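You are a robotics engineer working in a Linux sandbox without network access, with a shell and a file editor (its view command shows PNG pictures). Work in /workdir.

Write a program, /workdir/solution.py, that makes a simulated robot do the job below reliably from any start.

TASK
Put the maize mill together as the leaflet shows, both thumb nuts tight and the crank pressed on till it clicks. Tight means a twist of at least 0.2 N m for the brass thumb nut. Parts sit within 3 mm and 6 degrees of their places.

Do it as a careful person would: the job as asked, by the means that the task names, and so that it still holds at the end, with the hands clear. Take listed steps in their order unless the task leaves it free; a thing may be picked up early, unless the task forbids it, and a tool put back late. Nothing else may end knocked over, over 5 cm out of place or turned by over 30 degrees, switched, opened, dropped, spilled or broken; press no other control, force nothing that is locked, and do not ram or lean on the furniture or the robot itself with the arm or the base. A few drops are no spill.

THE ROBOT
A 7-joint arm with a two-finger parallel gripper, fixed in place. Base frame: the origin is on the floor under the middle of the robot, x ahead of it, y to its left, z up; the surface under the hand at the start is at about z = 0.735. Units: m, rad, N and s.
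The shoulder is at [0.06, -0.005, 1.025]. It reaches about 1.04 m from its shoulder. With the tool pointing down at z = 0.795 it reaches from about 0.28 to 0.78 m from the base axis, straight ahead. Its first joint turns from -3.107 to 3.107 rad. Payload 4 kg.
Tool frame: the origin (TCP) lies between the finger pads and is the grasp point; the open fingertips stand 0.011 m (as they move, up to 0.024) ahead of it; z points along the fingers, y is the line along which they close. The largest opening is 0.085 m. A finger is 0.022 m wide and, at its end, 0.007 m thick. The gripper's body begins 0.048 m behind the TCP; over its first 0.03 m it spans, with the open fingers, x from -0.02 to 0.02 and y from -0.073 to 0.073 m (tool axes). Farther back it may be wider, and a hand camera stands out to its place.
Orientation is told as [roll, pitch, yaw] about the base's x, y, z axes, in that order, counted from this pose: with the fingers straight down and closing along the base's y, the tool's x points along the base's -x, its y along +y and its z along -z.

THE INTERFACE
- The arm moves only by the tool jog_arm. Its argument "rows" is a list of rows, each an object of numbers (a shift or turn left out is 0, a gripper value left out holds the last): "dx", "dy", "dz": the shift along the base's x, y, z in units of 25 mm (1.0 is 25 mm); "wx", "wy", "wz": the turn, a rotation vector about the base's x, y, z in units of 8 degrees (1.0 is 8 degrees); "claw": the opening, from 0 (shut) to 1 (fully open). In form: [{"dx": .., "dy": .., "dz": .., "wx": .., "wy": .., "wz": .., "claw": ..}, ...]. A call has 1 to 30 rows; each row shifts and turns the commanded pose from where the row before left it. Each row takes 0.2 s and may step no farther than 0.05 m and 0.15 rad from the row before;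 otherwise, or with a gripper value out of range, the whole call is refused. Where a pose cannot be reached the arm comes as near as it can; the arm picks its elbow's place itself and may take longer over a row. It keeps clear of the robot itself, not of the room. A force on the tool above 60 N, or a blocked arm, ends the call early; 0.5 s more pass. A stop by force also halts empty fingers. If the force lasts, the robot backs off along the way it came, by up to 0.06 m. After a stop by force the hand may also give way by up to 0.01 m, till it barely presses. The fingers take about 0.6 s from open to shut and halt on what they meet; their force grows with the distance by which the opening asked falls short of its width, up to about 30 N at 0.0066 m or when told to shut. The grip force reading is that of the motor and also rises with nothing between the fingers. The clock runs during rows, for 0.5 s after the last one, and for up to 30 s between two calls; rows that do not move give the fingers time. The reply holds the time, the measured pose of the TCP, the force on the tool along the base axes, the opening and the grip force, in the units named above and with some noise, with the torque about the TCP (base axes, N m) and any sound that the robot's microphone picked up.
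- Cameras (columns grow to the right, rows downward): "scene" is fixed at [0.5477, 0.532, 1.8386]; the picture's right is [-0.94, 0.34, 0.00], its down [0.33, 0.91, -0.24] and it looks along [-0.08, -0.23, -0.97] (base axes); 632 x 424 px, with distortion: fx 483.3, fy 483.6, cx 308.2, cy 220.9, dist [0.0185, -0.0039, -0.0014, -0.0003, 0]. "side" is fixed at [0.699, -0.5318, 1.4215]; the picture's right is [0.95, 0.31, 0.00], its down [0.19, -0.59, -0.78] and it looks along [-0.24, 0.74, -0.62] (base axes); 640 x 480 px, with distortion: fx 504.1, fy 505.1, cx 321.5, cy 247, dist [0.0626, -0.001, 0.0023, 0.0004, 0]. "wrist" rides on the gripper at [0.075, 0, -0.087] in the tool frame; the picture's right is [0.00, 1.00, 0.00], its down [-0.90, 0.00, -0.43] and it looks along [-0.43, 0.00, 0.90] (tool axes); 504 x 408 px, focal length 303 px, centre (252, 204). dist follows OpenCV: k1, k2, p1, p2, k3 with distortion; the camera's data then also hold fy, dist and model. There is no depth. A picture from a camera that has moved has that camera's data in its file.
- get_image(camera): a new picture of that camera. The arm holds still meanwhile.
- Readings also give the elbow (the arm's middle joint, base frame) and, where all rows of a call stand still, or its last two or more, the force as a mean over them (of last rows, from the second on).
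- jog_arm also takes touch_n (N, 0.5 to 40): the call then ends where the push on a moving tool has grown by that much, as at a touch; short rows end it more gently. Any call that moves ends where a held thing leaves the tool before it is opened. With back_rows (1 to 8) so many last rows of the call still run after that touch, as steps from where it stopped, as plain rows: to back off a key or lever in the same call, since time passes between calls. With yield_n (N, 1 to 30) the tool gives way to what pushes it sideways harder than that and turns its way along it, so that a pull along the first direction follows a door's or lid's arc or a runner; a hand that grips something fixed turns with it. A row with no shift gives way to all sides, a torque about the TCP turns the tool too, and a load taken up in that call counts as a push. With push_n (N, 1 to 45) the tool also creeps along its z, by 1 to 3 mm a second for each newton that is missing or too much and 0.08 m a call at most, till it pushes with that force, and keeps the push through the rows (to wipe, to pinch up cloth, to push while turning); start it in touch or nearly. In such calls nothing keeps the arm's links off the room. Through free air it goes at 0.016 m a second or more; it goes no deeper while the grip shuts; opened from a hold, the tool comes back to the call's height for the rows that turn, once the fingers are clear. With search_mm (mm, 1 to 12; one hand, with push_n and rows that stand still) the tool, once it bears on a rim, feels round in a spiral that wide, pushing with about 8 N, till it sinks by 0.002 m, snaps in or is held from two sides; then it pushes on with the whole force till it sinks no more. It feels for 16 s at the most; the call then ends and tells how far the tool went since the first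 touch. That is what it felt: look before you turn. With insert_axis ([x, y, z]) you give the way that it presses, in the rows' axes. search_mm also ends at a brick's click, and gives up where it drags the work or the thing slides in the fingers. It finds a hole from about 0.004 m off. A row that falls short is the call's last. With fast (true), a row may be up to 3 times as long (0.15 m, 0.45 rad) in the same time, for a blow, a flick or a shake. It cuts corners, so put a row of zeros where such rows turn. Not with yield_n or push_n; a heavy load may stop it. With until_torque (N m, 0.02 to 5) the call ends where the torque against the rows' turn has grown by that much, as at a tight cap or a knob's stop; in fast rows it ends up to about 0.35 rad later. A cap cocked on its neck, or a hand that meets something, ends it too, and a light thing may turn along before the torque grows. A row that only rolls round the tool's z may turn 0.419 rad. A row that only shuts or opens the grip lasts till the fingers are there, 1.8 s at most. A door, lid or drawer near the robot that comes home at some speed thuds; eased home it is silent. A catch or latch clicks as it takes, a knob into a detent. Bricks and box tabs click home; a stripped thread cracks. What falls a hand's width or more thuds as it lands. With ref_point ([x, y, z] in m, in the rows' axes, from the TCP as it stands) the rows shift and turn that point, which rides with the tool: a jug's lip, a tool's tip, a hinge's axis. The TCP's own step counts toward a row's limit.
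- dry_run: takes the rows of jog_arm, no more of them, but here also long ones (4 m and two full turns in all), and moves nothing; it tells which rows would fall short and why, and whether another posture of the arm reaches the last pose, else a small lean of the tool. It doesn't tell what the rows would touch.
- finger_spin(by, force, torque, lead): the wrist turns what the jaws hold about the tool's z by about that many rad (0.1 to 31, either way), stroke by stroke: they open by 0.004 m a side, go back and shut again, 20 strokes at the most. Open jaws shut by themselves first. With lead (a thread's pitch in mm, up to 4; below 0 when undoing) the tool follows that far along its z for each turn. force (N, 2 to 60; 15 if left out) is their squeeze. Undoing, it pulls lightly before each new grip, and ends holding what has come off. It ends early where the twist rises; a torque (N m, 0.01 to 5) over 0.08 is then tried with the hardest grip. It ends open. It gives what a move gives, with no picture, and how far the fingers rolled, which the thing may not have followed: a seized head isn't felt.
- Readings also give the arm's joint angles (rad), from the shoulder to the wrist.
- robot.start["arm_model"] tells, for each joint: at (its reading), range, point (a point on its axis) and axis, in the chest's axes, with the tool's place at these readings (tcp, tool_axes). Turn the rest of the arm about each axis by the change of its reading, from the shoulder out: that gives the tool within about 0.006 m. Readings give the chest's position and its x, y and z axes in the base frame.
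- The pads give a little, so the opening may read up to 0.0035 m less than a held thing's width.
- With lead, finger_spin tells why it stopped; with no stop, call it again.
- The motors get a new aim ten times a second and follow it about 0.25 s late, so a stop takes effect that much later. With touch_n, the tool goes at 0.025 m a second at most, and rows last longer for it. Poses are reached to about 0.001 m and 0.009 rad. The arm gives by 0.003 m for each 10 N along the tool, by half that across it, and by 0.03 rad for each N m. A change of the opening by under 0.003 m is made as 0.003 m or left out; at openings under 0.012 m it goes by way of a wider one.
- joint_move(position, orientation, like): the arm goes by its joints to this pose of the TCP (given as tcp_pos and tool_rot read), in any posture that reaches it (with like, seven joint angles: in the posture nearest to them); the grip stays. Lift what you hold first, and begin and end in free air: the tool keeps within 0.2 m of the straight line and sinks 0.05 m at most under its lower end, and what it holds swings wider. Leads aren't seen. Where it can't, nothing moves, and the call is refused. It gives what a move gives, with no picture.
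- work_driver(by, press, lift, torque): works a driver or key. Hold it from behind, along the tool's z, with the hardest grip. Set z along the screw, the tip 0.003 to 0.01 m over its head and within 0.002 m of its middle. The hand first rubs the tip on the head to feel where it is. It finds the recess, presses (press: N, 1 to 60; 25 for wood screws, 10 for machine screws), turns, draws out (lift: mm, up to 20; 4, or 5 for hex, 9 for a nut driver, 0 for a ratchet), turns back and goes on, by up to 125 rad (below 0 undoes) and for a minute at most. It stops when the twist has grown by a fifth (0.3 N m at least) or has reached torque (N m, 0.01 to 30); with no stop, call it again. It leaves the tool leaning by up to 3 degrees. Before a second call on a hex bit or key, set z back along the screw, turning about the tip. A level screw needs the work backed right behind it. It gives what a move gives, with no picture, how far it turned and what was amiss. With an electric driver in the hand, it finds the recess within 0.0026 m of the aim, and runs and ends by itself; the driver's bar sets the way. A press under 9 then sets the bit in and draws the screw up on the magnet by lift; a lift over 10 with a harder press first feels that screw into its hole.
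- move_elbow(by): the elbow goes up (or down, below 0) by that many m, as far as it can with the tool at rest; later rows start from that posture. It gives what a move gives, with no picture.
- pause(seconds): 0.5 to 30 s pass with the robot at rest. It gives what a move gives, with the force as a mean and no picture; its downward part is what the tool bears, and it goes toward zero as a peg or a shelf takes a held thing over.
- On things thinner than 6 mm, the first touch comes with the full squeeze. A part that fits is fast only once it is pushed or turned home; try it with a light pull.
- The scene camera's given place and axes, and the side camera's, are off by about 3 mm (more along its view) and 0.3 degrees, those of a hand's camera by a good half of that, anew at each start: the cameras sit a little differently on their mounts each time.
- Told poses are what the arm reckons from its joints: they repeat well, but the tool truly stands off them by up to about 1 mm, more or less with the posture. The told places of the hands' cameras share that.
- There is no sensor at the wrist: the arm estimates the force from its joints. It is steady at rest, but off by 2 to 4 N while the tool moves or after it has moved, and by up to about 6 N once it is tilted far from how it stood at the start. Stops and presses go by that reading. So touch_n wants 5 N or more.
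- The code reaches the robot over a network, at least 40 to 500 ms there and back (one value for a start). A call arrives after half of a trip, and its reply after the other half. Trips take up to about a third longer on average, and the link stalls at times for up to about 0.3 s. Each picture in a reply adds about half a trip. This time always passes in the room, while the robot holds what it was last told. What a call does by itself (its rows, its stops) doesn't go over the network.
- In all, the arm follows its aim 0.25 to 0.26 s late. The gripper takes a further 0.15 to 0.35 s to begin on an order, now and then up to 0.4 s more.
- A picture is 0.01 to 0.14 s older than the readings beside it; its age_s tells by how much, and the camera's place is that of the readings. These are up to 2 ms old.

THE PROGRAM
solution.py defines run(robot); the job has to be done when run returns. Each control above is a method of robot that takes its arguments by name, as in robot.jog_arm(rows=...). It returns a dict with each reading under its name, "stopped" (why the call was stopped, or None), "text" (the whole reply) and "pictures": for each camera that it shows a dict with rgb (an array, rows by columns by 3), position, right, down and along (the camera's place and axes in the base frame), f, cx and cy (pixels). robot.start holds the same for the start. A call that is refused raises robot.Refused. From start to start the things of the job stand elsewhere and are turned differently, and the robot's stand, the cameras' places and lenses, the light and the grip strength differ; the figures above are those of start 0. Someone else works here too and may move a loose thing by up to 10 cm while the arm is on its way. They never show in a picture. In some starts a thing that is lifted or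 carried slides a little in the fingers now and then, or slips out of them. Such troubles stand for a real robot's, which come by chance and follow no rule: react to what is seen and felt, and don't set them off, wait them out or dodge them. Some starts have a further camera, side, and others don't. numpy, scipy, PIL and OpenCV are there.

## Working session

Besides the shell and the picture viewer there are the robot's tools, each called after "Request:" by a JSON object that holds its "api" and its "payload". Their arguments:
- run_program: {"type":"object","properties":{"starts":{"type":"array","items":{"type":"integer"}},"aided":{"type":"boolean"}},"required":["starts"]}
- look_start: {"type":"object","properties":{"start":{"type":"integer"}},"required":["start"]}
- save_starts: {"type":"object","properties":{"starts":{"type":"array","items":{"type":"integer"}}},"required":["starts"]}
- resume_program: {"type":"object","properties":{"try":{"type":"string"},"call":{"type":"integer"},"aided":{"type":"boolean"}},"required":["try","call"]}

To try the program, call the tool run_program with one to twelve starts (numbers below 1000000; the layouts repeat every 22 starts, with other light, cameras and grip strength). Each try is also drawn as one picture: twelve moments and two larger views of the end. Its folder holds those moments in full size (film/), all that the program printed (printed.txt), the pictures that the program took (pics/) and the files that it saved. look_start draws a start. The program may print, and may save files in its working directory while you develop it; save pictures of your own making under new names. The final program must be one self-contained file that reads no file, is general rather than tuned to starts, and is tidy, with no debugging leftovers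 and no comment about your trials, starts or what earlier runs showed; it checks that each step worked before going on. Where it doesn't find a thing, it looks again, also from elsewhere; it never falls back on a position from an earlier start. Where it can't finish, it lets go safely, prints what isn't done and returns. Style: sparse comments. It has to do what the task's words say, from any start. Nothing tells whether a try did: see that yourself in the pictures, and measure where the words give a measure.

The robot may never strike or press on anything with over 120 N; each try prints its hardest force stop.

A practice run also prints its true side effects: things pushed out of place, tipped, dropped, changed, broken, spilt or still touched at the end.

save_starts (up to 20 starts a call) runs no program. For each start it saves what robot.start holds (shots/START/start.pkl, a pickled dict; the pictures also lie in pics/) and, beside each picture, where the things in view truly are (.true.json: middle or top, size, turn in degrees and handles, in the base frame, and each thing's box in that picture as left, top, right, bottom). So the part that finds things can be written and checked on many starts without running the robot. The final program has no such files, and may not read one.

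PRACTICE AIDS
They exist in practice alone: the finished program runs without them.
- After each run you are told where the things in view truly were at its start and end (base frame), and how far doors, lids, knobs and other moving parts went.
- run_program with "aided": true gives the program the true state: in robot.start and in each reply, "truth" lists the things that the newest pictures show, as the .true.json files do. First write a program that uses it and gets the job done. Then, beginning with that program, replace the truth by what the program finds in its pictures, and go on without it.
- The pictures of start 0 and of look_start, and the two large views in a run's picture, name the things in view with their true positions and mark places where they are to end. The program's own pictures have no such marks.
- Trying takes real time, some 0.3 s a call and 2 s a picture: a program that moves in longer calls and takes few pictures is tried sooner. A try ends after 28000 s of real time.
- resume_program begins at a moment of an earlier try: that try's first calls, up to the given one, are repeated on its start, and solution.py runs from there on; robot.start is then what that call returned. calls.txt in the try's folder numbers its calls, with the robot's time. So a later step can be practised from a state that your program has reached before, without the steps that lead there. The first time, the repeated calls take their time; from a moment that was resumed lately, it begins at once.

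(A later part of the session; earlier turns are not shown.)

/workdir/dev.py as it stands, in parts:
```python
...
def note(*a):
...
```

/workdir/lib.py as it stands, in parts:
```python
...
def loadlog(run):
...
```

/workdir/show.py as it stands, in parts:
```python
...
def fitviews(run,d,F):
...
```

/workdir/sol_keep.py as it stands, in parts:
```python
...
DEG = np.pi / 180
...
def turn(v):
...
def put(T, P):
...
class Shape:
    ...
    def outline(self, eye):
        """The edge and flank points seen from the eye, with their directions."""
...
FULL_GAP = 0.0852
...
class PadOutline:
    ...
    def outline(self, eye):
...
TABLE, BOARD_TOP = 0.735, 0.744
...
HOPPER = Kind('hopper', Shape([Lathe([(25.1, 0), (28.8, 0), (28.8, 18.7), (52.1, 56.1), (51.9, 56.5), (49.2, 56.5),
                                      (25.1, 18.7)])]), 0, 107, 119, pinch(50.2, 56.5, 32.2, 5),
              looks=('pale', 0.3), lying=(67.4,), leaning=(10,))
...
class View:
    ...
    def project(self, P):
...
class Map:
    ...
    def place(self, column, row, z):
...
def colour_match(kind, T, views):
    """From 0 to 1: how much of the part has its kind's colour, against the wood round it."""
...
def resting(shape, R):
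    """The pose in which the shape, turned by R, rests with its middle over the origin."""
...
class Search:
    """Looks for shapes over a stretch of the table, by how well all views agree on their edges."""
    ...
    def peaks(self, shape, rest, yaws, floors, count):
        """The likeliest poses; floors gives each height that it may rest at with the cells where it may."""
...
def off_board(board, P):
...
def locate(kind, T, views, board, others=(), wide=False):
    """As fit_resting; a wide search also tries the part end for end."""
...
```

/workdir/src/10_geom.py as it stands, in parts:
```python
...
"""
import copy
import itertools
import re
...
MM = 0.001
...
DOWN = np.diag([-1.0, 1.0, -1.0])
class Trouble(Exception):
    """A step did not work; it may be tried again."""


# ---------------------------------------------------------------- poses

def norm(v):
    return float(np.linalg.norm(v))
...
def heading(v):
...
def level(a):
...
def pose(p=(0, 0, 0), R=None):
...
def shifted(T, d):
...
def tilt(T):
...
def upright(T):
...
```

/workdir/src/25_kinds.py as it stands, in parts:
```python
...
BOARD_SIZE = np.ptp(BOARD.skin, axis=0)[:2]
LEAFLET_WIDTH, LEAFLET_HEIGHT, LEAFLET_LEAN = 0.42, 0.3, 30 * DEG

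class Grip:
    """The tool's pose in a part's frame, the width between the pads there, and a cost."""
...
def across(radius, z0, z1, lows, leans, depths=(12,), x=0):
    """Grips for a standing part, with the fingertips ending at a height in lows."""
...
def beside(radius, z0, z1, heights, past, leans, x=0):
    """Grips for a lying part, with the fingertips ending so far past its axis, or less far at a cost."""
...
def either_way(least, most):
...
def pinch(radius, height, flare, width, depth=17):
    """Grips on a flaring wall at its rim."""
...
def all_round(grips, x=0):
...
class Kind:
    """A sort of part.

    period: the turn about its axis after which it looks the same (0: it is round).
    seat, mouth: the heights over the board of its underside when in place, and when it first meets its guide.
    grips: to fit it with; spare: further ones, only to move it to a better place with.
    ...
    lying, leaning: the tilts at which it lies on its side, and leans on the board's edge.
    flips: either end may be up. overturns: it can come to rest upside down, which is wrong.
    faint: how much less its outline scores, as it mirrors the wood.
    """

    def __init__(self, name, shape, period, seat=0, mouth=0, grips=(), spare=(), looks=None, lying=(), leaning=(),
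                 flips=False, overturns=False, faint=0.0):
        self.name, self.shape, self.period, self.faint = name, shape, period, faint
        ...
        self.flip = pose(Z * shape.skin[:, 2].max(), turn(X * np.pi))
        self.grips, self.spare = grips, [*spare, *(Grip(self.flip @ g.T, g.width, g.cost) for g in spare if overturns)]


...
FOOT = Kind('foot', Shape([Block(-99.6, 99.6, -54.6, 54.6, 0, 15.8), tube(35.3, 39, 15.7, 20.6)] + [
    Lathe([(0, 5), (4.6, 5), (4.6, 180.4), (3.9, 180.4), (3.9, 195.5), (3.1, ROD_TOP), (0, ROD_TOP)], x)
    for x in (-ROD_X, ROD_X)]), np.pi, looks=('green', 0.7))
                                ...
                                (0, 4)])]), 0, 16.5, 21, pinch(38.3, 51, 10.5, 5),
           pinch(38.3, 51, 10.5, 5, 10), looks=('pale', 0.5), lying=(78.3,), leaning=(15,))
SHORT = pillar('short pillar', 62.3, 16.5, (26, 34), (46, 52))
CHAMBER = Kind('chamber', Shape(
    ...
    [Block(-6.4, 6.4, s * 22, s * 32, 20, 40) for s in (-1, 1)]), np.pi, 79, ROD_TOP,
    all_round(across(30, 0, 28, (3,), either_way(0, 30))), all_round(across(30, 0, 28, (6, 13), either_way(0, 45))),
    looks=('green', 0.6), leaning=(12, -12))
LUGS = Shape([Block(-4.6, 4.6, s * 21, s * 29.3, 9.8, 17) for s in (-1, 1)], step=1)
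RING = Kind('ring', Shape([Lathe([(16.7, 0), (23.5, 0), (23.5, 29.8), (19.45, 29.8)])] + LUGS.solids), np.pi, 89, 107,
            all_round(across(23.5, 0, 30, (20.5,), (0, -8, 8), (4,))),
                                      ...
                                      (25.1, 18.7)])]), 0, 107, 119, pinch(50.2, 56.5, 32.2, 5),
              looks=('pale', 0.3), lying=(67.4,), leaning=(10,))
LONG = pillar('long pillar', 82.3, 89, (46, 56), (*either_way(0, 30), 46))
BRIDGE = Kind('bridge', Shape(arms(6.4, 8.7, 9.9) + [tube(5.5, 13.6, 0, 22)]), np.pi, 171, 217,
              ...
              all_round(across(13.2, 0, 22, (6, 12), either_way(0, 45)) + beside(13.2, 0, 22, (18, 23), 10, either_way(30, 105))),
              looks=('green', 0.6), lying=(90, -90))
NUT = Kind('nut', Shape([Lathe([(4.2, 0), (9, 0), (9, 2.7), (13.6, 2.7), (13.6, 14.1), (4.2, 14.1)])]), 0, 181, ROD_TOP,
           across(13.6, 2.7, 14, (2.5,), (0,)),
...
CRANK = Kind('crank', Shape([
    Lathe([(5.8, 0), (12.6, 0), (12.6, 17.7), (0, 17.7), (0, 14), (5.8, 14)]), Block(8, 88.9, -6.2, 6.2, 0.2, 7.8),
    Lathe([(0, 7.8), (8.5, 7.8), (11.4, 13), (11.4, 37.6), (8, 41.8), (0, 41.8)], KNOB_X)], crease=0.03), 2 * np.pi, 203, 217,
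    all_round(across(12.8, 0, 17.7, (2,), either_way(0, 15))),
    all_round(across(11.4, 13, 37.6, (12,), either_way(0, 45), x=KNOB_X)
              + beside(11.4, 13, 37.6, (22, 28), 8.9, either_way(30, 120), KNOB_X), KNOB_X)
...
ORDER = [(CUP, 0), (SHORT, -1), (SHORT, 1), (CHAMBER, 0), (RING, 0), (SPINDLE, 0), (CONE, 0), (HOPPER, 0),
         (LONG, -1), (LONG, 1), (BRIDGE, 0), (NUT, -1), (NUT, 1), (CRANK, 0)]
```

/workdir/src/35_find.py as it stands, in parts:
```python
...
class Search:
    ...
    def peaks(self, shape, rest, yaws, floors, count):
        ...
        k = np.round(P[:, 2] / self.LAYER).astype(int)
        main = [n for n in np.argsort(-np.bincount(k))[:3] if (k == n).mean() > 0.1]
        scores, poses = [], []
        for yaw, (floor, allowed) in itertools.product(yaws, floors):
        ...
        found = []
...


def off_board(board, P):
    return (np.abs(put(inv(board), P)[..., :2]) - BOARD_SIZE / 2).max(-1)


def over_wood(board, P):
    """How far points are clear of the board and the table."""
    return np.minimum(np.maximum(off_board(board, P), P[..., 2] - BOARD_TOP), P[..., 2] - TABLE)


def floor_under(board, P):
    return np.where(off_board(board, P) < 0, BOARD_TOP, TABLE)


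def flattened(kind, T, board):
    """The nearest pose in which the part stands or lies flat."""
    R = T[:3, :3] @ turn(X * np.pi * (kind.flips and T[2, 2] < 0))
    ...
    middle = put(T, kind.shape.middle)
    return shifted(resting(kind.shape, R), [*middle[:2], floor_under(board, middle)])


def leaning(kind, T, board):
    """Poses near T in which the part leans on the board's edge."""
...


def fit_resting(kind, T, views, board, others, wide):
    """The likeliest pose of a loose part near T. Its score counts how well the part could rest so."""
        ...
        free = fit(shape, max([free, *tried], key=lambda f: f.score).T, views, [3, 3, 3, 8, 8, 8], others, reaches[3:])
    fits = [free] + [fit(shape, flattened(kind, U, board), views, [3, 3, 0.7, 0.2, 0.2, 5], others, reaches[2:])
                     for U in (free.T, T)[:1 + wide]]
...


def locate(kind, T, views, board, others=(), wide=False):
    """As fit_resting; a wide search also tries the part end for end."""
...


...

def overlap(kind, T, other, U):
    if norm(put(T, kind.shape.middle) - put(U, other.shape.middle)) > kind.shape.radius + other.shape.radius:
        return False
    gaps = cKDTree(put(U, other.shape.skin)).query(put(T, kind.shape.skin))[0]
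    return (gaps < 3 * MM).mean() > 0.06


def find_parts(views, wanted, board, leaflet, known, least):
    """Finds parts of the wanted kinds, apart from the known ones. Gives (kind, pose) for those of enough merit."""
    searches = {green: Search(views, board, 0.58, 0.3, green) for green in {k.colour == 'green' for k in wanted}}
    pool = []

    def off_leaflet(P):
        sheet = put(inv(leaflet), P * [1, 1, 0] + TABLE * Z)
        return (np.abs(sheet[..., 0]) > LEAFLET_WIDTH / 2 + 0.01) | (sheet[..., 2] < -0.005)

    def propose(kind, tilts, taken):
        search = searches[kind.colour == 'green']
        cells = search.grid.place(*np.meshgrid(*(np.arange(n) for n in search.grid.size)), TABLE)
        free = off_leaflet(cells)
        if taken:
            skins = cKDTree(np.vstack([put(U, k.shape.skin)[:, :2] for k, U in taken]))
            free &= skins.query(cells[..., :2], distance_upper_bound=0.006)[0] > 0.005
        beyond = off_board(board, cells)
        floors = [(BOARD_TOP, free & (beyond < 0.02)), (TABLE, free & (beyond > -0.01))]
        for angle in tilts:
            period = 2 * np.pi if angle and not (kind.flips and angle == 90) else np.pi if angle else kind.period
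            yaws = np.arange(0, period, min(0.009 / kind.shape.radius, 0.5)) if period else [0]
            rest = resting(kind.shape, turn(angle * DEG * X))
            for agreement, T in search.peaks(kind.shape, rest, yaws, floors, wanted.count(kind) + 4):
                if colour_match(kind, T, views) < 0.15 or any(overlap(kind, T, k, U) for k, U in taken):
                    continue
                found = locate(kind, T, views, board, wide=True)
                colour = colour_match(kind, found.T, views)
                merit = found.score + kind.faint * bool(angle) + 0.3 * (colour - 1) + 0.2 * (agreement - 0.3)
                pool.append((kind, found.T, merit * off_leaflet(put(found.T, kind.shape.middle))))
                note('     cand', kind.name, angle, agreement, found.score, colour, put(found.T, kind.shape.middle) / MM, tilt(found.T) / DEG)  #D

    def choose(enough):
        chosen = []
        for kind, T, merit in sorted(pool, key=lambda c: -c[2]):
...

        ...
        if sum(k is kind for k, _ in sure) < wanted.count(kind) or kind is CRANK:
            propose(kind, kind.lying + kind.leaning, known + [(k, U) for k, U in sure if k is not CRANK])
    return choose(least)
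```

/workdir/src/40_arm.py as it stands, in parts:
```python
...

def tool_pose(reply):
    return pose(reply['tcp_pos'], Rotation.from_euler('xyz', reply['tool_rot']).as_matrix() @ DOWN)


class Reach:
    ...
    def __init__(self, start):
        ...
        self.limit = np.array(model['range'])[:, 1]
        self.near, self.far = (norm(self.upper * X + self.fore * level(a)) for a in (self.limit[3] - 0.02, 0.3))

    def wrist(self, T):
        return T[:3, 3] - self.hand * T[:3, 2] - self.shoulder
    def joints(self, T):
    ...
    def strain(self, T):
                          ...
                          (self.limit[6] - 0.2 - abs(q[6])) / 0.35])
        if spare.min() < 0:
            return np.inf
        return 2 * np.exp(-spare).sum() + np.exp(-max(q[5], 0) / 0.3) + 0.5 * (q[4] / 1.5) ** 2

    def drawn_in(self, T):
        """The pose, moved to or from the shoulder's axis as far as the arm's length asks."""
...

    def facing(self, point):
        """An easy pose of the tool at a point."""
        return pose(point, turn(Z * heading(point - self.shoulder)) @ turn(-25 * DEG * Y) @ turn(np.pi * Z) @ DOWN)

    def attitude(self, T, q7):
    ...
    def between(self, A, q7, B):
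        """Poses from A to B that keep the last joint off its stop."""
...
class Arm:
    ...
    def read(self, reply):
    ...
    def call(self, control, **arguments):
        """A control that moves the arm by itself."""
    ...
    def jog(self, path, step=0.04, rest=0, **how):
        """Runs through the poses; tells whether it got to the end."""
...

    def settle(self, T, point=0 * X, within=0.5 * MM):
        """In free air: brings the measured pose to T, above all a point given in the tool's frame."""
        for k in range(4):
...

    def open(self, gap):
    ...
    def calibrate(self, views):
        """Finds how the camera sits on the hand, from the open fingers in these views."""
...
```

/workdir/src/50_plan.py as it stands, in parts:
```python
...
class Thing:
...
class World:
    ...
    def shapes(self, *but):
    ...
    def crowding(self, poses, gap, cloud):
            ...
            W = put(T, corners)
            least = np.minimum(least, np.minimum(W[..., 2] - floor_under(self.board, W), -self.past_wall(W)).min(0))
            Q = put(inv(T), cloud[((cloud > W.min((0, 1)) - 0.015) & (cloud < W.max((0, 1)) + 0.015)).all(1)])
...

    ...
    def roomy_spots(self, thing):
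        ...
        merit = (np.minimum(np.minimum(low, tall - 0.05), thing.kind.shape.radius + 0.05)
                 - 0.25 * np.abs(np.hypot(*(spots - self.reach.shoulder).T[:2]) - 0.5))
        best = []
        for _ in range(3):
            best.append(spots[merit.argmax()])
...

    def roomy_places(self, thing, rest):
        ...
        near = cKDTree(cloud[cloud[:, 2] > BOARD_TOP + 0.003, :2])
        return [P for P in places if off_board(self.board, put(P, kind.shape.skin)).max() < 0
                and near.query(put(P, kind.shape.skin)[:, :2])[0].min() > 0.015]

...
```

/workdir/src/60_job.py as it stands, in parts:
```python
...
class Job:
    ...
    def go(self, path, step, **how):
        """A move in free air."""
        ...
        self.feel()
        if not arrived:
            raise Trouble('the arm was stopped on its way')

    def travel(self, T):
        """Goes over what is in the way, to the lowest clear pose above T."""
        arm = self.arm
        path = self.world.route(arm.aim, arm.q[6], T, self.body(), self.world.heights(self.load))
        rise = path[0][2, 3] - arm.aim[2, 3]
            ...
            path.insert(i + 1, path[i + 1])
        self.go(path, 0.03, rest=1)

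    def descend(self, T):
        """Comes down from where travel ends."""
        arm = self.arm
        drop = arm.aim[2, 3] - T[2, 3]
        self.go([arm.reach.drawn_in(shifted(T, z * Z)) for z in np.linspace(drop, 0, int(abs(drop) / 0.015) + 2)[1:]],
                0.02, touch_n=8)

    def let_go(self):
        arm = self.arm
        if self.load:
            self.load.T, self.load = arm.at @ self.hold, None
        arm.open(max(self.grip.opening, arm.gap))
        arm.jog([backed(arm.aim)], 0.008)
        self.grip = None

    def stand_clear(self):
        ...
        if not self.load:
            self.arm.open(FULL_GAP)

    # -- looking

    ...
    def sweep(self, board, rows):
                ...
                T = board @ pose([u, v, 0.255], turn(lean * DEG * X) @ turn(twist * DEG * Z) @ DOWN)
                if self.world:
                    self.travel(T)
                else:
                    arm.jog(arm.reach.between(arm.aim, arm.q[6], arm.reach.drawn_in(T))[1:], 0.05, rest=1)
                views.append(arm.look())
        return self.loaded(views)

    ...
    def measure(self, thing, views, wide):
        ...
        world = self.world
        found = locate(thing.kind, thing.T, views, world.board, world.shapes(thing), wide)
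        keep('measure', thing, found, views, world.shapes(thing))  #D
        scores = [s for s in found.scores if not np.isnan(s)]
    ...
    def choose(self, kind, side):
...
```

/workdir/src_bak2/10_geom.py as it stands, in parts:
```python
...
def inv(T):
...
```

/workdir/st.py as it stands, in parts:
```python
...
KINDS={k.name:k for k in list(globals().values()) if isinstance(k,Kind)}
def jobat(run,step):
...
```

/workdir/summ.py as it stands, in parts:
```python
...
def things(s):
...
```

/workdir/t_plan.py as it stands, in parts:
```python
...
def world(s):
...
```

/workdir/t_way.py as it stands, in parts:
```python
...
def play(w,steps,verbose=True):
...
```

View /workdir/v/a.png

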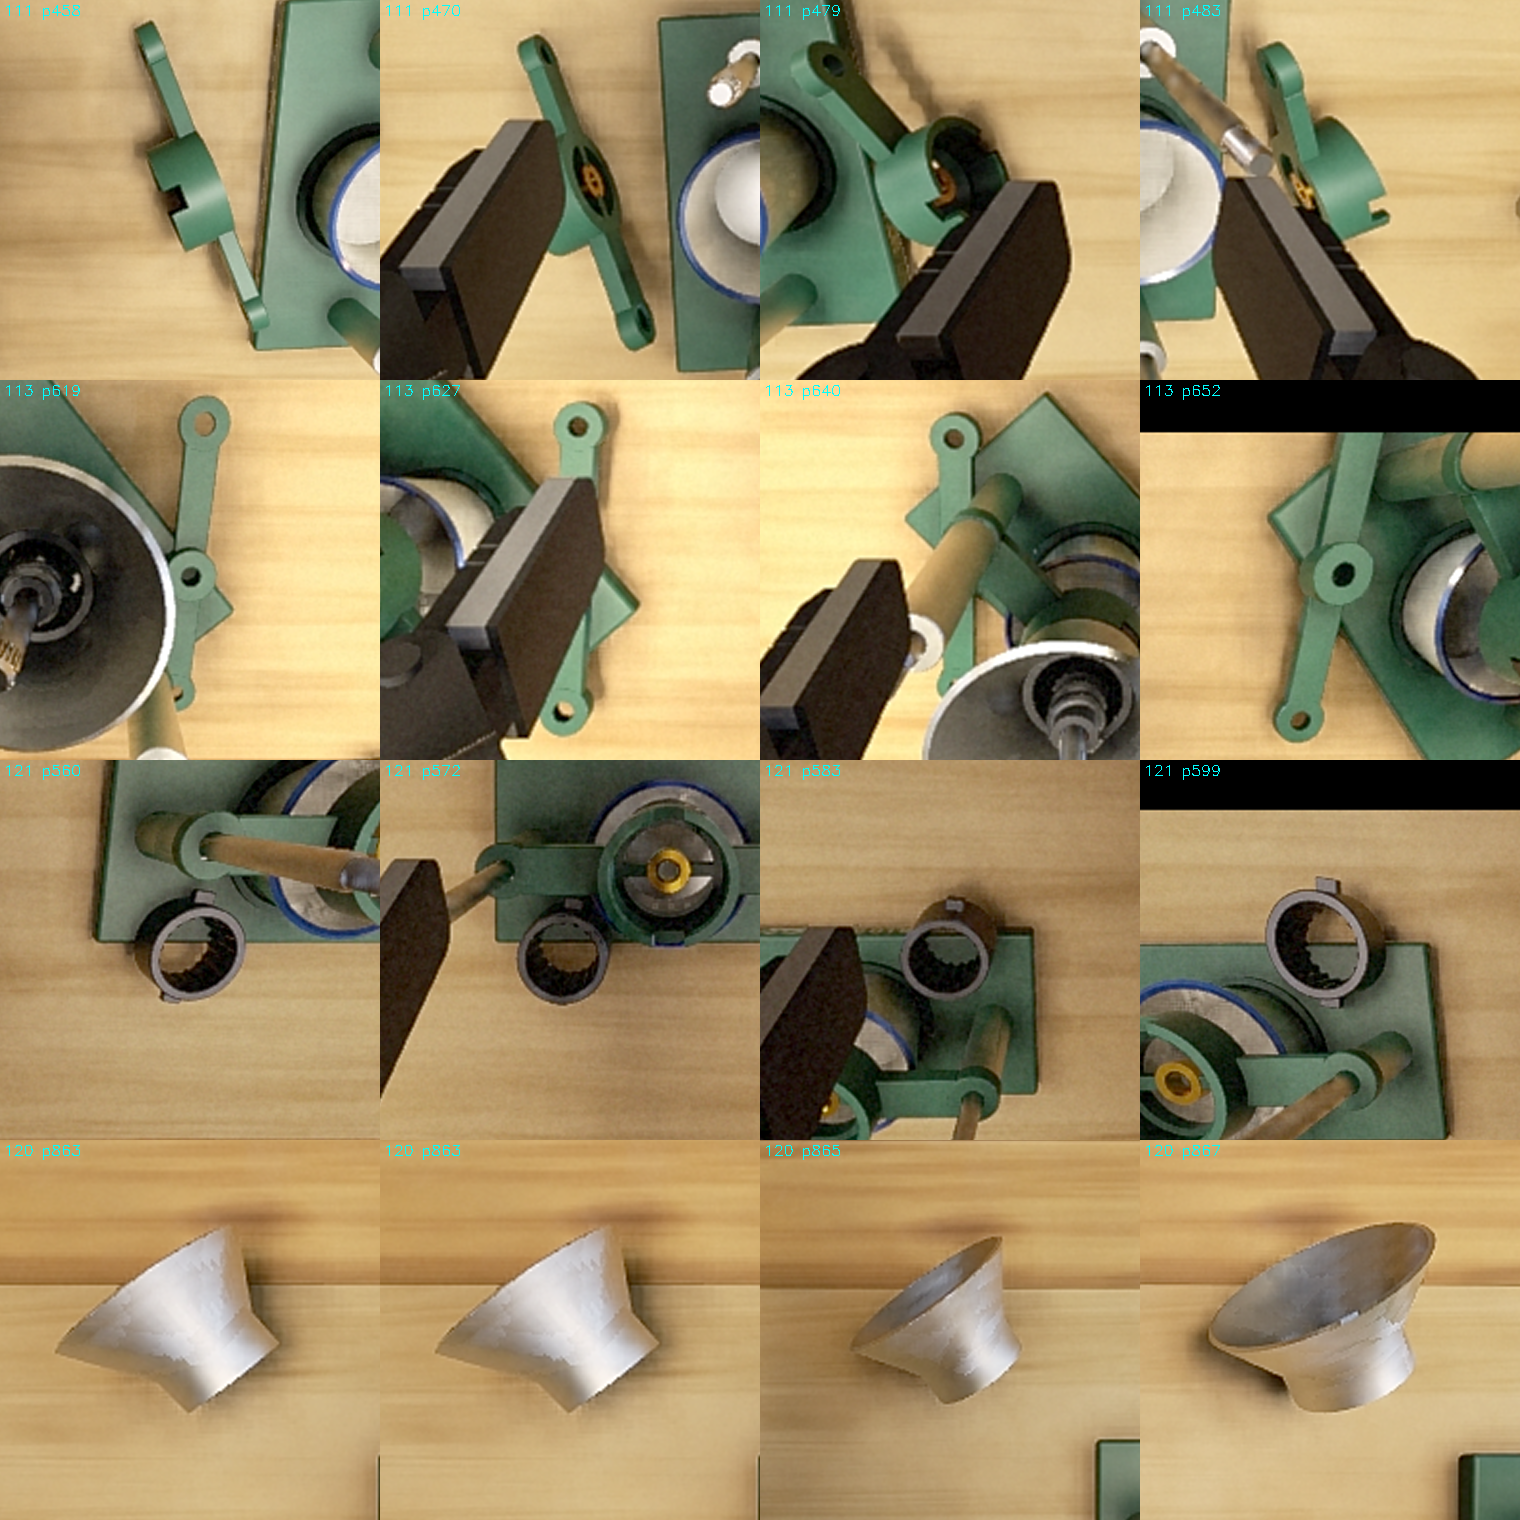

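```bash
cd /workdir; awk -F'[][]' '$2>842 && $2<895' runs/014_start120/notes.txt | grep -E 'cand|found' | sed 's/  */ /g' | cut -c1-120 | head -40; cat slips.py; cat t_way.py; cat t_find.py | head -40
```

```text
[867] cand hopper 0 0.11 0.23 0.37 [498.2 50.95 765.56] 11.14
[867] cand hopper 0 0.11 0.23 1 [213.62 313.19 763.51] 0.09
[867] cand hopper 0 0.10 0.18 0.82 [577.08 -16.21 773.49] 13.54
[867] cand hopper 0 0.10 0.21 1 [114.42 414.27 762.99] 0.07
[867] cand hopper 10 0.20 0.17 0.75 [598.44 -37.08 774.75] 10.93
[867] cand hopper 10 0.20 0.20 0.37 [138.89 385.91 762.74] 0.01
[867] cand hopper 10 0.19 0.19 0.50 [579.24 -13.15 771.85] 4.33
[892] cand hopper 0 0.09 0.15 1 [120.05 353.29 763.83] 0.03
[892] cand hopper 0 0.08 0.16 0.93 [-113.62 649. 763.1 ] 0.01
[892] cand hopper 67.40 0.49 0.15 1 [135.99 336.06 772.1 ] 67.39
[892] cand hopper 10 0.21 0.19 1 [832.88 308.56 761.85] 0.07
[892] cand hopper 10 0.19 0.15 1 [120.91 354.73 764.12] 0.03
[892] cand hopper 10 0.15 0.15 0.85 [-111.42 646.56 763.02] 0.03
[892] cand hopper 10 0.14 0.16 1 [160.77 366.59 762.67] 0.10
from lib import *
import re
for run in sys.argv[1:]:
    run=run.split('/')[-1]
    d=loadlog(run); L=d['log']; notes=open(f'runs/{run}/notes.txt').read().split('\n')
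    g=None
    for l in notes:
        m=re.match(r'\[(\d+)\] (.*)',l)
        if not m: continue
        i=int(m[1])
        if m[2].startswith('gripped'): g=i; w=m[2]
        if 'slipped out' in l or 'SLID' in l and 'crank' not in l:
            a,b=L[g][2],L[i if 'clock' in L[i][2] else i-1][2]; print(run,i,m[2][:40],'| calls',i-g,'dt %.1f'%(b['clock']-a['clock']),'dz %.0f dxy %.0f'%((b['tcp_pos'][2]-a['tcp_pos'][2])/MM,norm(np.array(b['tcp_pos'][:2])-a['tcp_pos'][:2])/MM),'F',a['grasp_force'],(b.get('stopped') or '')[:25])
from st import *
def short(m): return f"{m.thing.kind.name}:{'FIT' if m.final else 'lay' if tilt(m.place)>1 else 'stand'} c{m.cost:.1f} l{180-tilt(m.source@m.grip.T)/DEG:.0f}/{180-tilt(m.place@m.grip.T)/DEG:.0f}"
def play(w,steps,verbose=True):
    out=[]
    for kind,side in steps:
        for k in range(6):
            ts=[t for t in w.things if t.kind is kind and t.loose]
            if not ts: out.append(kind.name+' MISSING'); break
            t0=time.time(); m=w.next_move(ts,w.seat(kind,side))
            if not m: out.append(f'{kind.name} NONE ({time.time()-t0:.0f}s)'); ts[0].T=w.seat(kind,side); ts[0].fitted=True; break
            if verbose or not m.final or m.cost>11: out.append(short(m)+f' {time.time()-t0:.0f}s')
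            m.thing.T=m.place
            if m.final: m.thing.fitted=True; break
    return ' | '.join(out)
if __name__=='__main__':
  for a in sys.argv[1:]:
    run,step=a.split(':'); j=jobat('010_start'+run if run.isdigit() else run,int(step))
    print(a,play(j.world,ORDER[int(step):int(step)+1]),flush=True)
from truth import *
import lib
verbose='-v' in sys.argv
M={}
def nt(*a):
    if a[0]=='found': M[a[1],round(a[3][0],3)]=a[2]
    if verbose: print(*[f'{x:.2f}' if isinstance(x,float) else x.round(3) if isinstance(x,np.ndarray) else x for x in a])
lib.note=nt
for run in [a for a in sys.argv[1:] if a[0]!='-']:
    s=int(run.split('start')[1]); vs=runviews(run,11); t=time.time()
    B=find_board(vs+[runscene(run)]); f=fit(BOARD,B,vs,[10,10,2,.1,.1,2],reaches=(8,5,3,2,1.3,1)); B=f.T
    LL=find_leaflet(vs+[runscene(run)],B); L=inv(B)@LL
    wanted=[FOOT]+[STAND if k is SPINDLE else k for k,_ in ORDER]
    got=find_parts(vs,wanted,B,LL,[],.4); tp=true_parts(s); out=[]
    for kind,T in got:
        k2=SPINDLE if kind is STAND else kind; m=M[kind.name,round(put(T,kind.shape.middle)[0],3)]
        d,x=min([(norm(put(T,kind.shape.middle)-cc),x) for k,cc,x in tp if k is k2] or [(9,dict(tilt=0))],key=lambda a:a[0])
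        tl=tilt(T)/DEG; e=min(abs(tl-x['tilt']),abs(180-tl-x['tilt']) if kind.flips else 99)
        if d>.004 or e>2 or m<.58 or verbose: out.append(f"{kind.name} m{m:.2f} d{d/MM:.0f} t{tl:.0f}/{x['tilt']};")
    print('==',run,len(got),'missing',[k.name for k in set(wanted) if wanted.count(k)>sum(g[0] is k for g in got)],'leaflet',L[:2,3].round(2),round(heading(L[:,0])/DEG),f'{time.time()-t:.0f}s',*out,flush=True)
```

```bash
cd /workdir; grep -E '^\[(867|892)\].*stock' runs/014_start120/notes.txt | sed 's/  */ /g' | cut -c1-100 | awk 'NR%4==1'; cat > t1.py <<'E'
from st import *
from show import fitviews
run='014_start120'; d=loadlog(run); j=jobat(run,7); w=j.world
F=[f for f in d['fits'] if f['label']=='stock' and f['views'][-1][0]==867][0]; vs=fitviews(run,d,F)
P=np.array([.40,.623,.781]); print(put(inv(w.board),P), put(inv(d['states'][7]['leaflet']),P*[1,1,0]+TABLE*Z))
print([ (v.id,v.project(P).round()) for v in vs])
s=Search(vs,w.board,.58,.3,False)
cells=s.grid.place(*np.meshgrid(*(np.arange(n) for n in s.grid.size)), TABLE); beyond=off_board(w.board,cells)
floors=[(BOARD_TOP,beyond<.02),(TABLE,beyond>-.01)]
k=HOPPER; rest=resting(k.shape,turn(67.4*DEG*X))
for a,T in s.peaks(k.shape,rest,np.arange(0,2*np.pi,.009/k.shape.radius),floors,8):
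    f=locate(k,T,vs,w.board,wide=True)
    print(round(a,2),put(T,k.shape.middle),colour_match(k,T,vs),f.score,put(f.T,k.shape.middle))
Pq,D=k.shape.outline(put(inv(rest),Z)); Pq,D=put(rest,Pq),D@rest[:3,:3].T; flat=np.abs(D[:,2])<.75; print(np.bincount(np.round(Pq[flat,2]/.003).astype(int)))
E
python t1.py
```

```text
[867] #357 stock bridge 0.91 [ nan nan 0.93 0.92 0.91 0.93 0.92 0.9 nan nan] 1648 moved [-0.02 0.09 
[867] #361 stock nut 0.84 [ nan nan 0.87 0.86 0.9 nan nan nan nan nan] 278 moved [-0.06 -0.06 0.17 0
[892] #365 stock bridge 0.87 [ nan nan 0.89 0.87 0.87 0.89 0.89 0.85 nan nan nan nan nan 0.89 0.91 0
[892] #369 stock nut 0.78 [ nan nan 0.76 0.8 0.86 nan nan nan nan nan nan nan nan 0.8 0.78 0.76 nan 
[-0.1881  0.1379  0.0383] [-0.3751 -0.121  -0.0697]
[(849, array([476., -84.])), (851, array([240., -72.])), (853, array([ 51., -56.])), (855, array([-235.,  -85.])), (857, array([-470.,  -86.])), (859, array([-256.,  136.])), (861, array([-93., 137.])), (863, array([ 92., 143.])), (865, array([243., 146.])), (867, array([411., 138.]))]
0.58 [0.4123 0.0192 0.7724] 0.06369426751592357 0.17224375258404187 [0.4113 0.0162 0.7727]
0.56 [0.4349 0.0169 0.7724] 0.0 0.2103493144134008 [0.4292 0.0262 0.7728]
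0.55 [0.543  0.6098 0.7724] 0.029394473838918283 0.1557894063203277 [0.5431 0.6069 0.7725]
0.55 [0.8397 0.3227 0.7724] 1 0.45428070659376685 [0.8396 0.3244 0.7724]
0.54 [0.4077 0.0418 0.7724] 0.0 0.1759751589271313 [0.4154 0.0393 0.7726]
0.53 [0.526  0.6268 0.7724] 0.06674274648130857 0.15518930859717045 [0.5281 0.62   0.7725]
0.52 [0.8544 0.3035 0.7724] 1 0.4660999229430917 [0.8508 0.3105 0.7721]
0.51 [0.6653 0.4402 0.7724] 0.050288383621716955 0.46877975648663395 [0.6659 0.438  0.7784]
[11 24 17 11 11  9  8  5  0  2  8  6  0  0  6  8 12 12 17  9  5  2  0  0  0  2 14 14 16 16 22 33 28]
```

```bash
cd /workdir; rm -rf src_bak4; cp -r src src_bak4; python - <<'E'
import re
def sub(f, a, b, n=1):
    s=open(f).read(); assert s.count(a)>=1, (f,a); assert n==0 or s.count(a)==n, (f,a,s.count(a)); open(f,'w').write(s.replace(a,b))
G,K,F,A,P,J=['src/'+n for n in ('10_geom.py','25_kinds.py','35_find.py','40_arm.py','50_plan.py','60_job.py')]
sub(G,'''    """A step did not work; it may be tried again."""
''','''    """A step did not work; it may be tried again."""


class OutOfReach(Trouble):
    """A joint came to its stop."""
''')
# ---- arm
sub(A,'''(self.limit[3] - 0.02, 0.3))
''','''(self.limit[3] - 0.02, 0.3))
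        self.failed = []  # poses that the arm did not get to after all
''')
sub(A,'''        if spare.min() < 0:
''','''        if spare.min() < 0 or any(norm((T - U)[:3, 3]) < 0.1 and norm((T - U)[:3, :3]) < 0.4 for U in self.failed):
''')
sub(A,'''    def facing(self, point):
        """An easy pose of the tool at a point."""
        return pose(point, turn(Z * heading(point - self.shoulder)) @ turn(-25 * DEG * Y) @ turn(np.pi * Z) @ DOWN)
''','''    def facing(self, point, lean=25):
        """An easy pose of the tool at a point."""
        return pose(point, turn(Z * heading(point - self.shoulder)) @ turn(-lean * DEG * Y) @ turn(np.pi * Z) @ DOWN)
''')
sub(A,'''    def settle(self, T, point=0 * X, within=0.5 * MM):
''','''    def tangled(self):
        """Whether a turning joint is near its stop, or the wrist is bent the wrong way."""
        return (self.reach.limit - np.abs(self.q))[::2].min() < 0.1 or self.q[5] * self.reach.joints(self.at)[5] < -0.6

    def unwind(self):
        """Rises well over everything and takes the usual posture there."""
        reach = self.reach
        rolled = self.aim @ pose(R=turn(Z * self.q[6] / 4))
        self.jog([reach.drawn_in(shifted(rolled, Z * (HIGH - rolled[2, 3])))], 0.02)
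        spot = reach.shoulder * [1, 1, 0] + 0.42 * level(heading(self.aim[:3, 3] - reach.shoulder)) + HIGH * Z
        self.jog([reach.drawn_in(pose(spot, self.aim[:3, :3]))], 0.02, touch_n=10)
        for lean in (35, 50, 20, 0) if self.at[2, 3] > HIGH - 0.03 else ():
            T = reach.facing(spot, lean)
            with contextlib.suppress(self.robot.Refused):
                self.call('joint_move', position=spot.tolist(), like=reach.joints(T).tolist(),
                          orientation=Rotation.from_matrix(T[:3, :3] @ DOWN).as_euler('xyz').tolist())
                return

    def settle(self, T, point=0 * X, within=0.5 * MM):
''')
sub(A,'''def tool_pose(reply):''','''HIGH = BOARD_TOP + 0.4


def tool_pose(reply):''')
sub(G,'import copy\n','import contextlib\nimport copy\n')
sub(J,'''        if not arrived:
            raise Trouble('the arm was stopped on its way')

    def travel(self, T):
        """Goes over what is in the way, to the lowest clear pose above T."""
        arm = self.arm
''','''        if not arrived:
            raise Trouble('the arm was stopped on its way') if self.arm.reply['stopped'] else OutOfReach('the arm fell short')

    def pass_over(self, T):
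        arm = self.arm
''')
sub(J,'''        self.go(path, 0.03, rest=1)

''','''        self.go(path, 0.03, rest=1)

    def travel(self, T):
        """Goes over what is in the way, to the lowest clear pose above T."""
        with contextlib.suppress(OutOfReach):
            self.pass_over(T)
            if not self.arm.tangled():
                return
        note('UNWIND', self.arm.q, self.arm.reach.joints(self.arm.at))  #D
        self.arm.unwind()
        try:
            self.pass_over(T)
        except OutOfReach:
            self.arm.reach.failed.append(T)
            raise

''')
sub(J,'''                if self.world:
                    self.travel(T)
                else:
                    arm.jog(arm.reach.between(arm.aim, arm.q[6], arm.reach.drawn_in(T))[1:], 0.05, rest=1)
''','''                if not self.world:
                    arm.jog(arm.reach.between(arm.aim, arm.q[6], arm.reach.drawn_in(T))[1:], 0.05, rest=1)
                else:
                    with contextlib.suppress(OutOfReach):
                        self.travel(T)
''')
sub(J,'''        arm.open(FULL_GAP)
        views = arm.calibrate(''','''        arm.open(FULL_GAP)
        arm.unwind()
        views = arm.calibrate(''')
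# ---- ground
sub(F,'''def off_board(board, P):
    return (np.abs(put(inv(board), P)[..., :2]) - BOARD_SIZE / 2).max(-1)


def over_wood(board, P):
    """How far points are clear of the board and the table."""
    return np.minimum(np.maximum(off_board(board, P), P[..., 2] - BOARD_TOP), P[..., 2] - TABLE)


def floor_under(board, P):
    return np.where(off_board(board, P) < 0, BOARD_TOP, TABLE)


def flattened(kind, T, board):
''','''class Slab:
    """The board or the mill's foot, as something to rest on."""

    def __init__(self, T, size, top):
        self.T, self.half, self.top = T, np.array(size) / 2, top

    def beyond(self, P):
        return (np.abs(put(inv(self.T), P)[..., :2]) - self.half).max(-1)


def slabs_of(board, things=()):
    return [Slab(board, BOARD_SIZE, BOARD_TOP)] + [Slab(T, FOOT_SIZE, FOOT_TOP) for kind, T in things if kind is FOOT]


def clearance(slabs, P):
    return np.min([P[..., 2] - TABLE] + [np.maximum(s.beyond(P), P[..., 2] - s.top) for s in slabs], axis=0)


def floor_under(slabs, P):
    return np.max([np.where(s.beyond(P) < 0, s.top, TABLE) for s in slabs], axis=0)


def flattened(kind, T, slabs):
''')
sub(F,'floor_under(board, middle)','floor_under(slabs, middle)')
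s=open(F).read(); a=s.index('def leaning('); b=s.index('def fit_resting(')
s=s[:a]+'''def leaning(kind, T, slabs):
    """Poses near T in which the part leans on a slab's edge."""
    middle, poses = put(T, kind.shape.middle), []
    for slab, below in zip(slabs, (TABLE, BOARD_TOP)):
        at = put(inv(slab.T), middle)[:2]
        i = np.argmax(np.abs(at) - slab.half)
        for angle in kind.leaning if abs(slab.beyond(middle)) < kind.shape.radius else ():
            angle = min(abs(angle) * (slab.top - below) / (BOARD_TOP - TABLE), 70)
            R = turn(np.cross(Z, slab.T[:3, i]) * np.sign(at[i]) * angle * DEG) @ upright(T)[:3, :3]
            U = shifted(resting(kind.shape, R), middle * [1, 1, 0])
            skin = put(U, kind.shape.skin)
            poses.append(shifted(U, Z * (floor_under(slabs, skin) - skin[:, 2]).max()))
    return poses


'''+s[b:]
s=s.replace('def fit_resting(kind, T, views, board,','def fit_resting(kind, T, views, slabs,').replace('leaning(kind, T, board)','leaning(kind, T, slabs)')
s=s.replace('flattened(kind, U, board)','flattened(kind, U, slabs)').replace('over_wood(board,','clearance(slabs,')
s=s.replace('def locate(kind, T, views, board,','def locate(kind, T, views, slabs,').replace('views, board, others, wide)','views, slabs, others, wide)')
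a=s.index('def overlap('); b=s.index('    def choose(enough)')
s=s[:a]+'''def overlap(kind, T, other, U):
    """Whether two parts would take up the same room; resting on the foot does not count."""
    if norm(put(T, kind.shape.middle) - put(U, other.shape.middle)) > kind.shape.radius + other.shape.radius:
        return False
    gaps = cKDTree(put(U, other.shape.skin)).query(put(T, kind.shape.skin) + 5 * MM * Z * (other is FOOT))[0]
    return (gaps < 3 * MM).mean() > 0.06


def find_parts(views, wanted, board, leaflet, known, least):
    """Finds parts of the wanted kinds, apart from the known ones. Gives (kind, pose) for those of enough merit."""
    slabs, others, pool = slabs_of(board, known), [(k.shape, U) for k, U in known], []
    searches = {green: Search(views, board, 0.58, 0.3, green) for green in {k.colour == 'green' for k in wanted}}
    on_foot = [(Search(views, slab.T, 0.12, 0.08, False), [(slab.top, slab, -1, 0.02)]) for slab in slabs[1:] if wanted]
    on_wood = [(BOARD_TOP, slabs[0], -1, 0.02), (TABLE, slabs[0], -0.01, 1)]

    def off_leaflet(P):
        sheet = put(inv(leaflet), P * [1, 1, 0] + TABLE * Z)
        return (np.abs(sheet[..., 0]) > LEAFLET_WIDTH / 2 + 0.01) | (sheet[..., 2] < -0.005)

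    def floors(search, zones, taken):
        """For each zone (a height, and a stretch beyond a slab's edge): its height and its free cells."""
        cells = search.grid.place(*np.meshgrid(*(np.arange(n) for n in search.grid.size)), TABLE)
        skins = np.vstack([np.zeros((1, 3))] + [put(U, k.shape.skin) for k, U in taken])
        for height, slab, inner, outer in zones:
            low = cKDTree(skins[np.abs(skins[:, 2] - height - 0.033) < 0.03, :2])
            free = low.query(cells[..., :2], distance_upper_bound=0.006)[0] > 0.005
            yield height, free & off_leaflet(cells) & (slab.beyond(cells) > inner) & (slab.beyond(cells) < outer)

    def propose(kind, tilts, taken):
        for search, zones in [(searches[kind.colour == 'green'], on_wood), *on_foot]:
            free = list(floors(search, zones, taken))
            for angle in tilts:
                period = kind.period if angle % 180 == 0 else np.pi if kind.flips else 2 * np.pi
                yaws = np.arange(0, period, min(0.009 / kind.shape.radius, 0.5)) if period else [0]
                rest = resting(kind.shape, turn(angle * DEG * X))
                for agreement, T in search.peaks(kind.shape, rest, yaws, free, wanted.count(kind) + 2 * len(zones)):
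                    if colour_match(kind, T, views) > 0.15 and not any(overlap(kind, T, k, U) for k, U in taken):
                        weigh(kind, T, kind.faint * bool(angle) + 0.2 * (agreement - 0.3))

    def weigh(kind, T, bonus):
        found = locate(kind, T, views, slabs, others, wide=True)
        merit = found.score + bonus + 0.3 * (colour_match(kind, found.T, views) - 1)
        pool.append((kind, found.T, merit * off_leaflet(put(found.T, kind.shape.middle))))
        note('     cand', kind.name, round(tilt(T) / DEG), bonus, found.score, merit, put(found.T, kind.shape.middle) / MM, tilt(found.T) / DEG)  #D

'''+s[b:]
s=s.replace("propose(kind, kind.lying + kind.leaning, known + [(k, U) for k, U in sure if k is not CRANK])","""tilts = kind.lying + kind.leaning + (180,) * kind.overturns
            propose(kind, tilts, known + [(k, U) for k, U in sure if k is not CRANK])""")
s=s.replace("""        main = [n for n in np.argsort(-np.bincount(k))[:3] if (k == n).mean() > 0.1]
""","""        shares = np.bincount(k) / len(k)
        main = [n for n, share in enumerate(shares) if share > 0.1 or shares[shares > share].sum() < 0.55]
""")
open(F,'w').write(s)
sub(K,"LEAFLET_WIDTH, LEAFLET_HEIGHT,","FOOT_SIZE, FOOT_TOP = (0.1992, 0.1092), BOARD_TOP + 0.0158\nLEAFLET_WIDTH, LEAFLET_HEIGHT,")
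sub(P,"W[..., 2] - floor_under(self.board, W)","W[..., 2] - floor_under(slabs_of(self.board), W)")
sub(P,"""        return [P for P in places if off_board(self.board, put(P, kind.shape.skin)).max() < 0
""","""        return [P for P in places if slabs_of(self.board)[0].beyond(put(P, kind.shape.skin)).max() < 0
""")
sub(P,"""                 - 0.25 * np.abs(np.hypot(*(spots - self.reach.shoulder).T[:2]) - 0.5))
""","""                 - 0.25 * np.abs(np.hypot(*(spots - self.reach.shoulder).T[:2]) - 0.5)
                 - 0.06 * np.linalg.norm(spots - thing.middle, axis=1))
""")
sub(J,"""        found = locate(thing.kind, thing.T, views, world.board, world.shapes(thing), wide)
""","""        slabs = slabs_of(world.board, [(t.kind, t.T) for t in world.things])
        found = locate(thing.kind, thing.T, views, slabs, world.shapes(thing), wide)
""")
E
grep -n "off_board\|over_wood\|locate(" src/*.py dev.py; sh build.sh
```

```text
src/35_find.py:223:def locate(kind, T, views, slabs, others=(), wide=False):
src/35_find.py:278:        found = locate(kind, T, views, slabs, others, wide=True)
src/60_job.py:172:        found = locate(thing.kind, thing.T, views, slabs, world.shapes(thing), wide)
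```

```bash
cd /workdir; python - <<'E'
def sub(f, a, b, n=1):
    s=open(f).read(); assert s.count(a)>=1, (f,a); assert n==0 or s.count(a)==n, (f,a,s.count(a)); open(f,'w').write(s.replace(a,b))
G,K,F,A,P,J=['src/'+n for n in ('10_geom.py','25_kinds.py','35_find.py','40_arm.py','50_plan.py','60_job.py')]
sub(K,'''    flips: either end may be up. overturns: it can come to rest upside down, which is wrong.
''','''    flips: either end may be up. overturns: it can come to rest upside down, which is wrong.
    upturned: the grips for it then, unless the spare ones serve.
''')
sub(K,"flips=False, overturns=False, faint=0.0):","flips=False, overturns=False, upturned=(), faint=0.0):")
sub(K,"""        self.grips, self.spare = grips, [*spare, *(Grip(self.flip @ g.T, g.width, g.cost) for g in spare if overturns)]
""","""        self.grips = grips
        self.spare = [*spare, *(Grip(self.flip @ g.T, g.width, g.cost) for g in upturned or spare if overturns)]
""")
sub(K,"""           pinch(38.3, 51, 10.5, 5, 10), looks=('pale', 0.5), lying=(78.3,), leaning=(15,))
""","""           pinch(38.3, 51, 10.5, 5, 10), looks=('pale', 0.5), lying=(78.3,), leaning=(15,),
           overturns=True, upturned=across(34.5, 28, 51, (28,), either_way(45, 60)))
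""")
sub(K,"""    all_round(across(30, 0, 28, (3,), either_way(0, 30))), all_round(across(30, 0, 28, (6, 13), either_way(0, 45))),
    looks=('green', 0.6), leaning=(12, -12))
""","""    all_round(across(30, 0, 28, (3,), either_way(0, 30))),
    all_round(across(30, 0, 28, (6, 13), either_way(0, 45)) + beside(30, 10, 28, (24, 32), 10, either_way(45, 90))),
    looks=('green', 0.6), lying=(90,), leaning=(12, -12), overturns=True)
""")
sub(K,"""              looks=('pale', 0.3), lying=(67.4,), leaning=(10,))
""","""              looks=('pale', 0.3), lying=(67.4,), leaning=(10,),
              overturns=True, upturned=across(28.8, 38, 56.5, (37,), either_way(45, 60), (8, 12)))
""")
sub(K,"""              looks=('green', 0.6), lying=(90, -90))
""","""              looks=('green', 0.6), lying=(90, -90), overturns=True)
""")
E
sh build.sh; cat > t1.py <<'E'
from lib import *
for kind in [k for k in list(globals().values()) if isinstance(k,Kind)]:
    out=[]
    for a in (0,*kind.lying,*kind.leaning,*(180,)*kind.overturns):
        rest=resting(kind.shape,turn(a*DEG*X))
        P,D=kind.shape.outline(put(inv(rest),Z)); P,D=put(rest,P),D@rest[:3,:3].T; flat=np.abs(D[:,2])<.75
        k=np.round(P[flat,2]/.003).astype(int); shares=np.bincount(k)/len(k)
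        old=[n for n in np.argsort(-np.bincount(k))[:3] if (k == n).mean() > 0.1]
        new=[n for n, share in enumerate(shares) if share > 0.1 or shares[shares > share].sum() < 0.55]
        out.append(f'{a}: {len(old)}/{shares[old].sum():.2f}>{len(new)}/{shares[new].sum():.2f}')
    print(kind.name,len(kind.spare),*out,sep=' | ')
E
python t1.py; cat > t_lost.py <<'E'
# usage: t_lost.py run:step:kind:call ... : redo the search for a lost part in the views of the stock fit at a call, then plan
from st import *
from show import fitviews
from t_way import play
import lib
def nt(*a):
    if a[0]=='found' or (a[0].strip()=='cand' and a[5]>.3): print(*[f'{x:.2f}' if isinstance(x,float) else x.round(3) if isinstance(x,np.ndarray) else x for x in a])
lib.note=nt
for arg in sys.argv[1:]:
    run,step,kind,call=arg.split(':'); run='014_start'+run if run.isdigit() else run; step=int(step); kind=KINDS[kind]
    d=loadlog(run); j=jobat(run,step); w=j.world
    F=[f for f in d['fits'] if f['label']=='stock' and f['views'][-1][0]>=int(call)][0]; vs=fitviews(run,d,F); print('--',arg,F['views'][-1][0],len(vs))
    lost=min([t for t in w.things if t.kind is kind and t.loose],key=lambda t:-min([norm(t.T[:3,3]-T[:3,3]) for k,T in F['others']+[(F['kind'],F['T0'])] if k==kind.name] or [1])); w.things.remove(lost)
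    t0=time.time(); got=find_parts(vs,[kind],w.board,d['states'][step]['leaflet'],[(t.kind,t.T) for t in w.things],.4); print('time',round(time.time()-t0))
    if got:
        w.things=[t for t in w.things if t.kind is not kind or t.fitted]+[Thing(*got[0])]; print(play(w,ORDER[step:step+1]),flush=True)
E
python t_lost.py 111:3:chamber:450 113:10:bridge:609 > o1.txt & python t_lost.py 121:4:ring:553 120:7:hopper:843 > o2.txt; wait; cat o1.txt o2.txt
```

```text
foot | 0 | 0: 2/0.88>2/0.88
cup | 14 | 0: 2/1.00>2/1.00 | 78.3: 1/0.11>8/0.58 | 15: 3/0.44>5/0.62 | 180: 2/1.00>2/1.00
short pillar | 54 | 0: 2/1.00>2/1.00 | 90: 2/0.92>2/0.92
chamber | 1632 | 0: 3/0.98>3/0.98 | 90: 2/0.63>2/0.63 | 12: 3/0.50>4/0.66 | -12: 3/0.50>4/0.66 | 180: 3/1.00>3/1.00
ring | 2016 | 0: 2/0.90>2/0.90 | 90: 3/0.71>4/0.83 | -90: 3/0.71>4/0.83 | 15: 3/0.52>4/0.63 | -15: 3/0.52>4/0.63 | 180: 2/1.00>2/1.00
spindle | 14 | 0: 2/1.00>2/1.00 | 92: 2/0.82>2/0.82
holder | 0 | 0: 1/1.00>1/1.00
spindle in its holder | 0 | 0: 3/1.00>3/1.00
cone | 61 | 0: 3/1.00>3/1.00 | 97: 3/0.55>3/0.55
hopper | 8 | 0: 2/0.97>2/0.97 | 67.4: 1/0.10>10/0.61 | 10: 3/0.47>6/0.80 | 180: 2/0.95>2/0.95
long pillar | 54 | 0: 2/1.00>2/1.00 | 90: 2/0.93>2/0.93
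bridge | 2112 | 0: 3/1.00>3/1.00 | 90: 3/0.67>4/0.77 | -90: 3/0.67>4/0.77 | 180: 2/0.93>2/0.93
nut | 88 | 0: 2/1.00>2/1.00 | 90: 3/0.86>4/1.00 | 25: 3/0.67>5/0.93 | 50: 3/0.57>5/0.80 | 180: 3/1.00>3/1.00
crank | 1800 | 0: 3/0.73>4/0.87 | 90.5: 3/0.76>5/1.00 | -90.5: 3/0.76>5/1.00
-- 111:3:chamber:450 474 10
     cand chamber 90 0.01 0.73 0.74 [513.396 238.311 774.929] 89.76
found chamber 0.74 [0.513 0.238 0.775] 89.76
time 31
chamber:stand c7.2 l45/45 2s | chamber:FIT c4.8 l0/0 1s
-- 113:10:bridge:609 633 10
     cand bridge 0 -0.02 0.81 0.79 [564.567  10.348 771.795] 0.04
     cand bridge 0 -0.04 0.36 0.32 [620.86   59.207 770.481] 179.91
found bridge 0.79 [0.565 0.01  0.772] 0.04
time 5
bridge:stand c7.6 l30/30 3s | bridge:FIT c5.7 l0/0 0s
-- 121:4:ring:553 576 10
     cand ring 0 0.03 0.79 0.82 [368.557 476.311 775.85 ] 0.05
     cand ring 0 -0.04 0.74 0.70 [368.578 476.351 775.884] 0.05
found ring 0.82 [0.369 0.476 0.776] 0.05
time 4
ring:FIT c9.5 l8/8 0s
-- 120:7:hopper:843 867 10
     cand hopper 67 0.01 0.76 0.77 [399.209 621.126 779.998] 67.94
found hopper 0.77 [0.399 0.621 0.78 ] 67.94
time 34
hopper NONE (1s)
```

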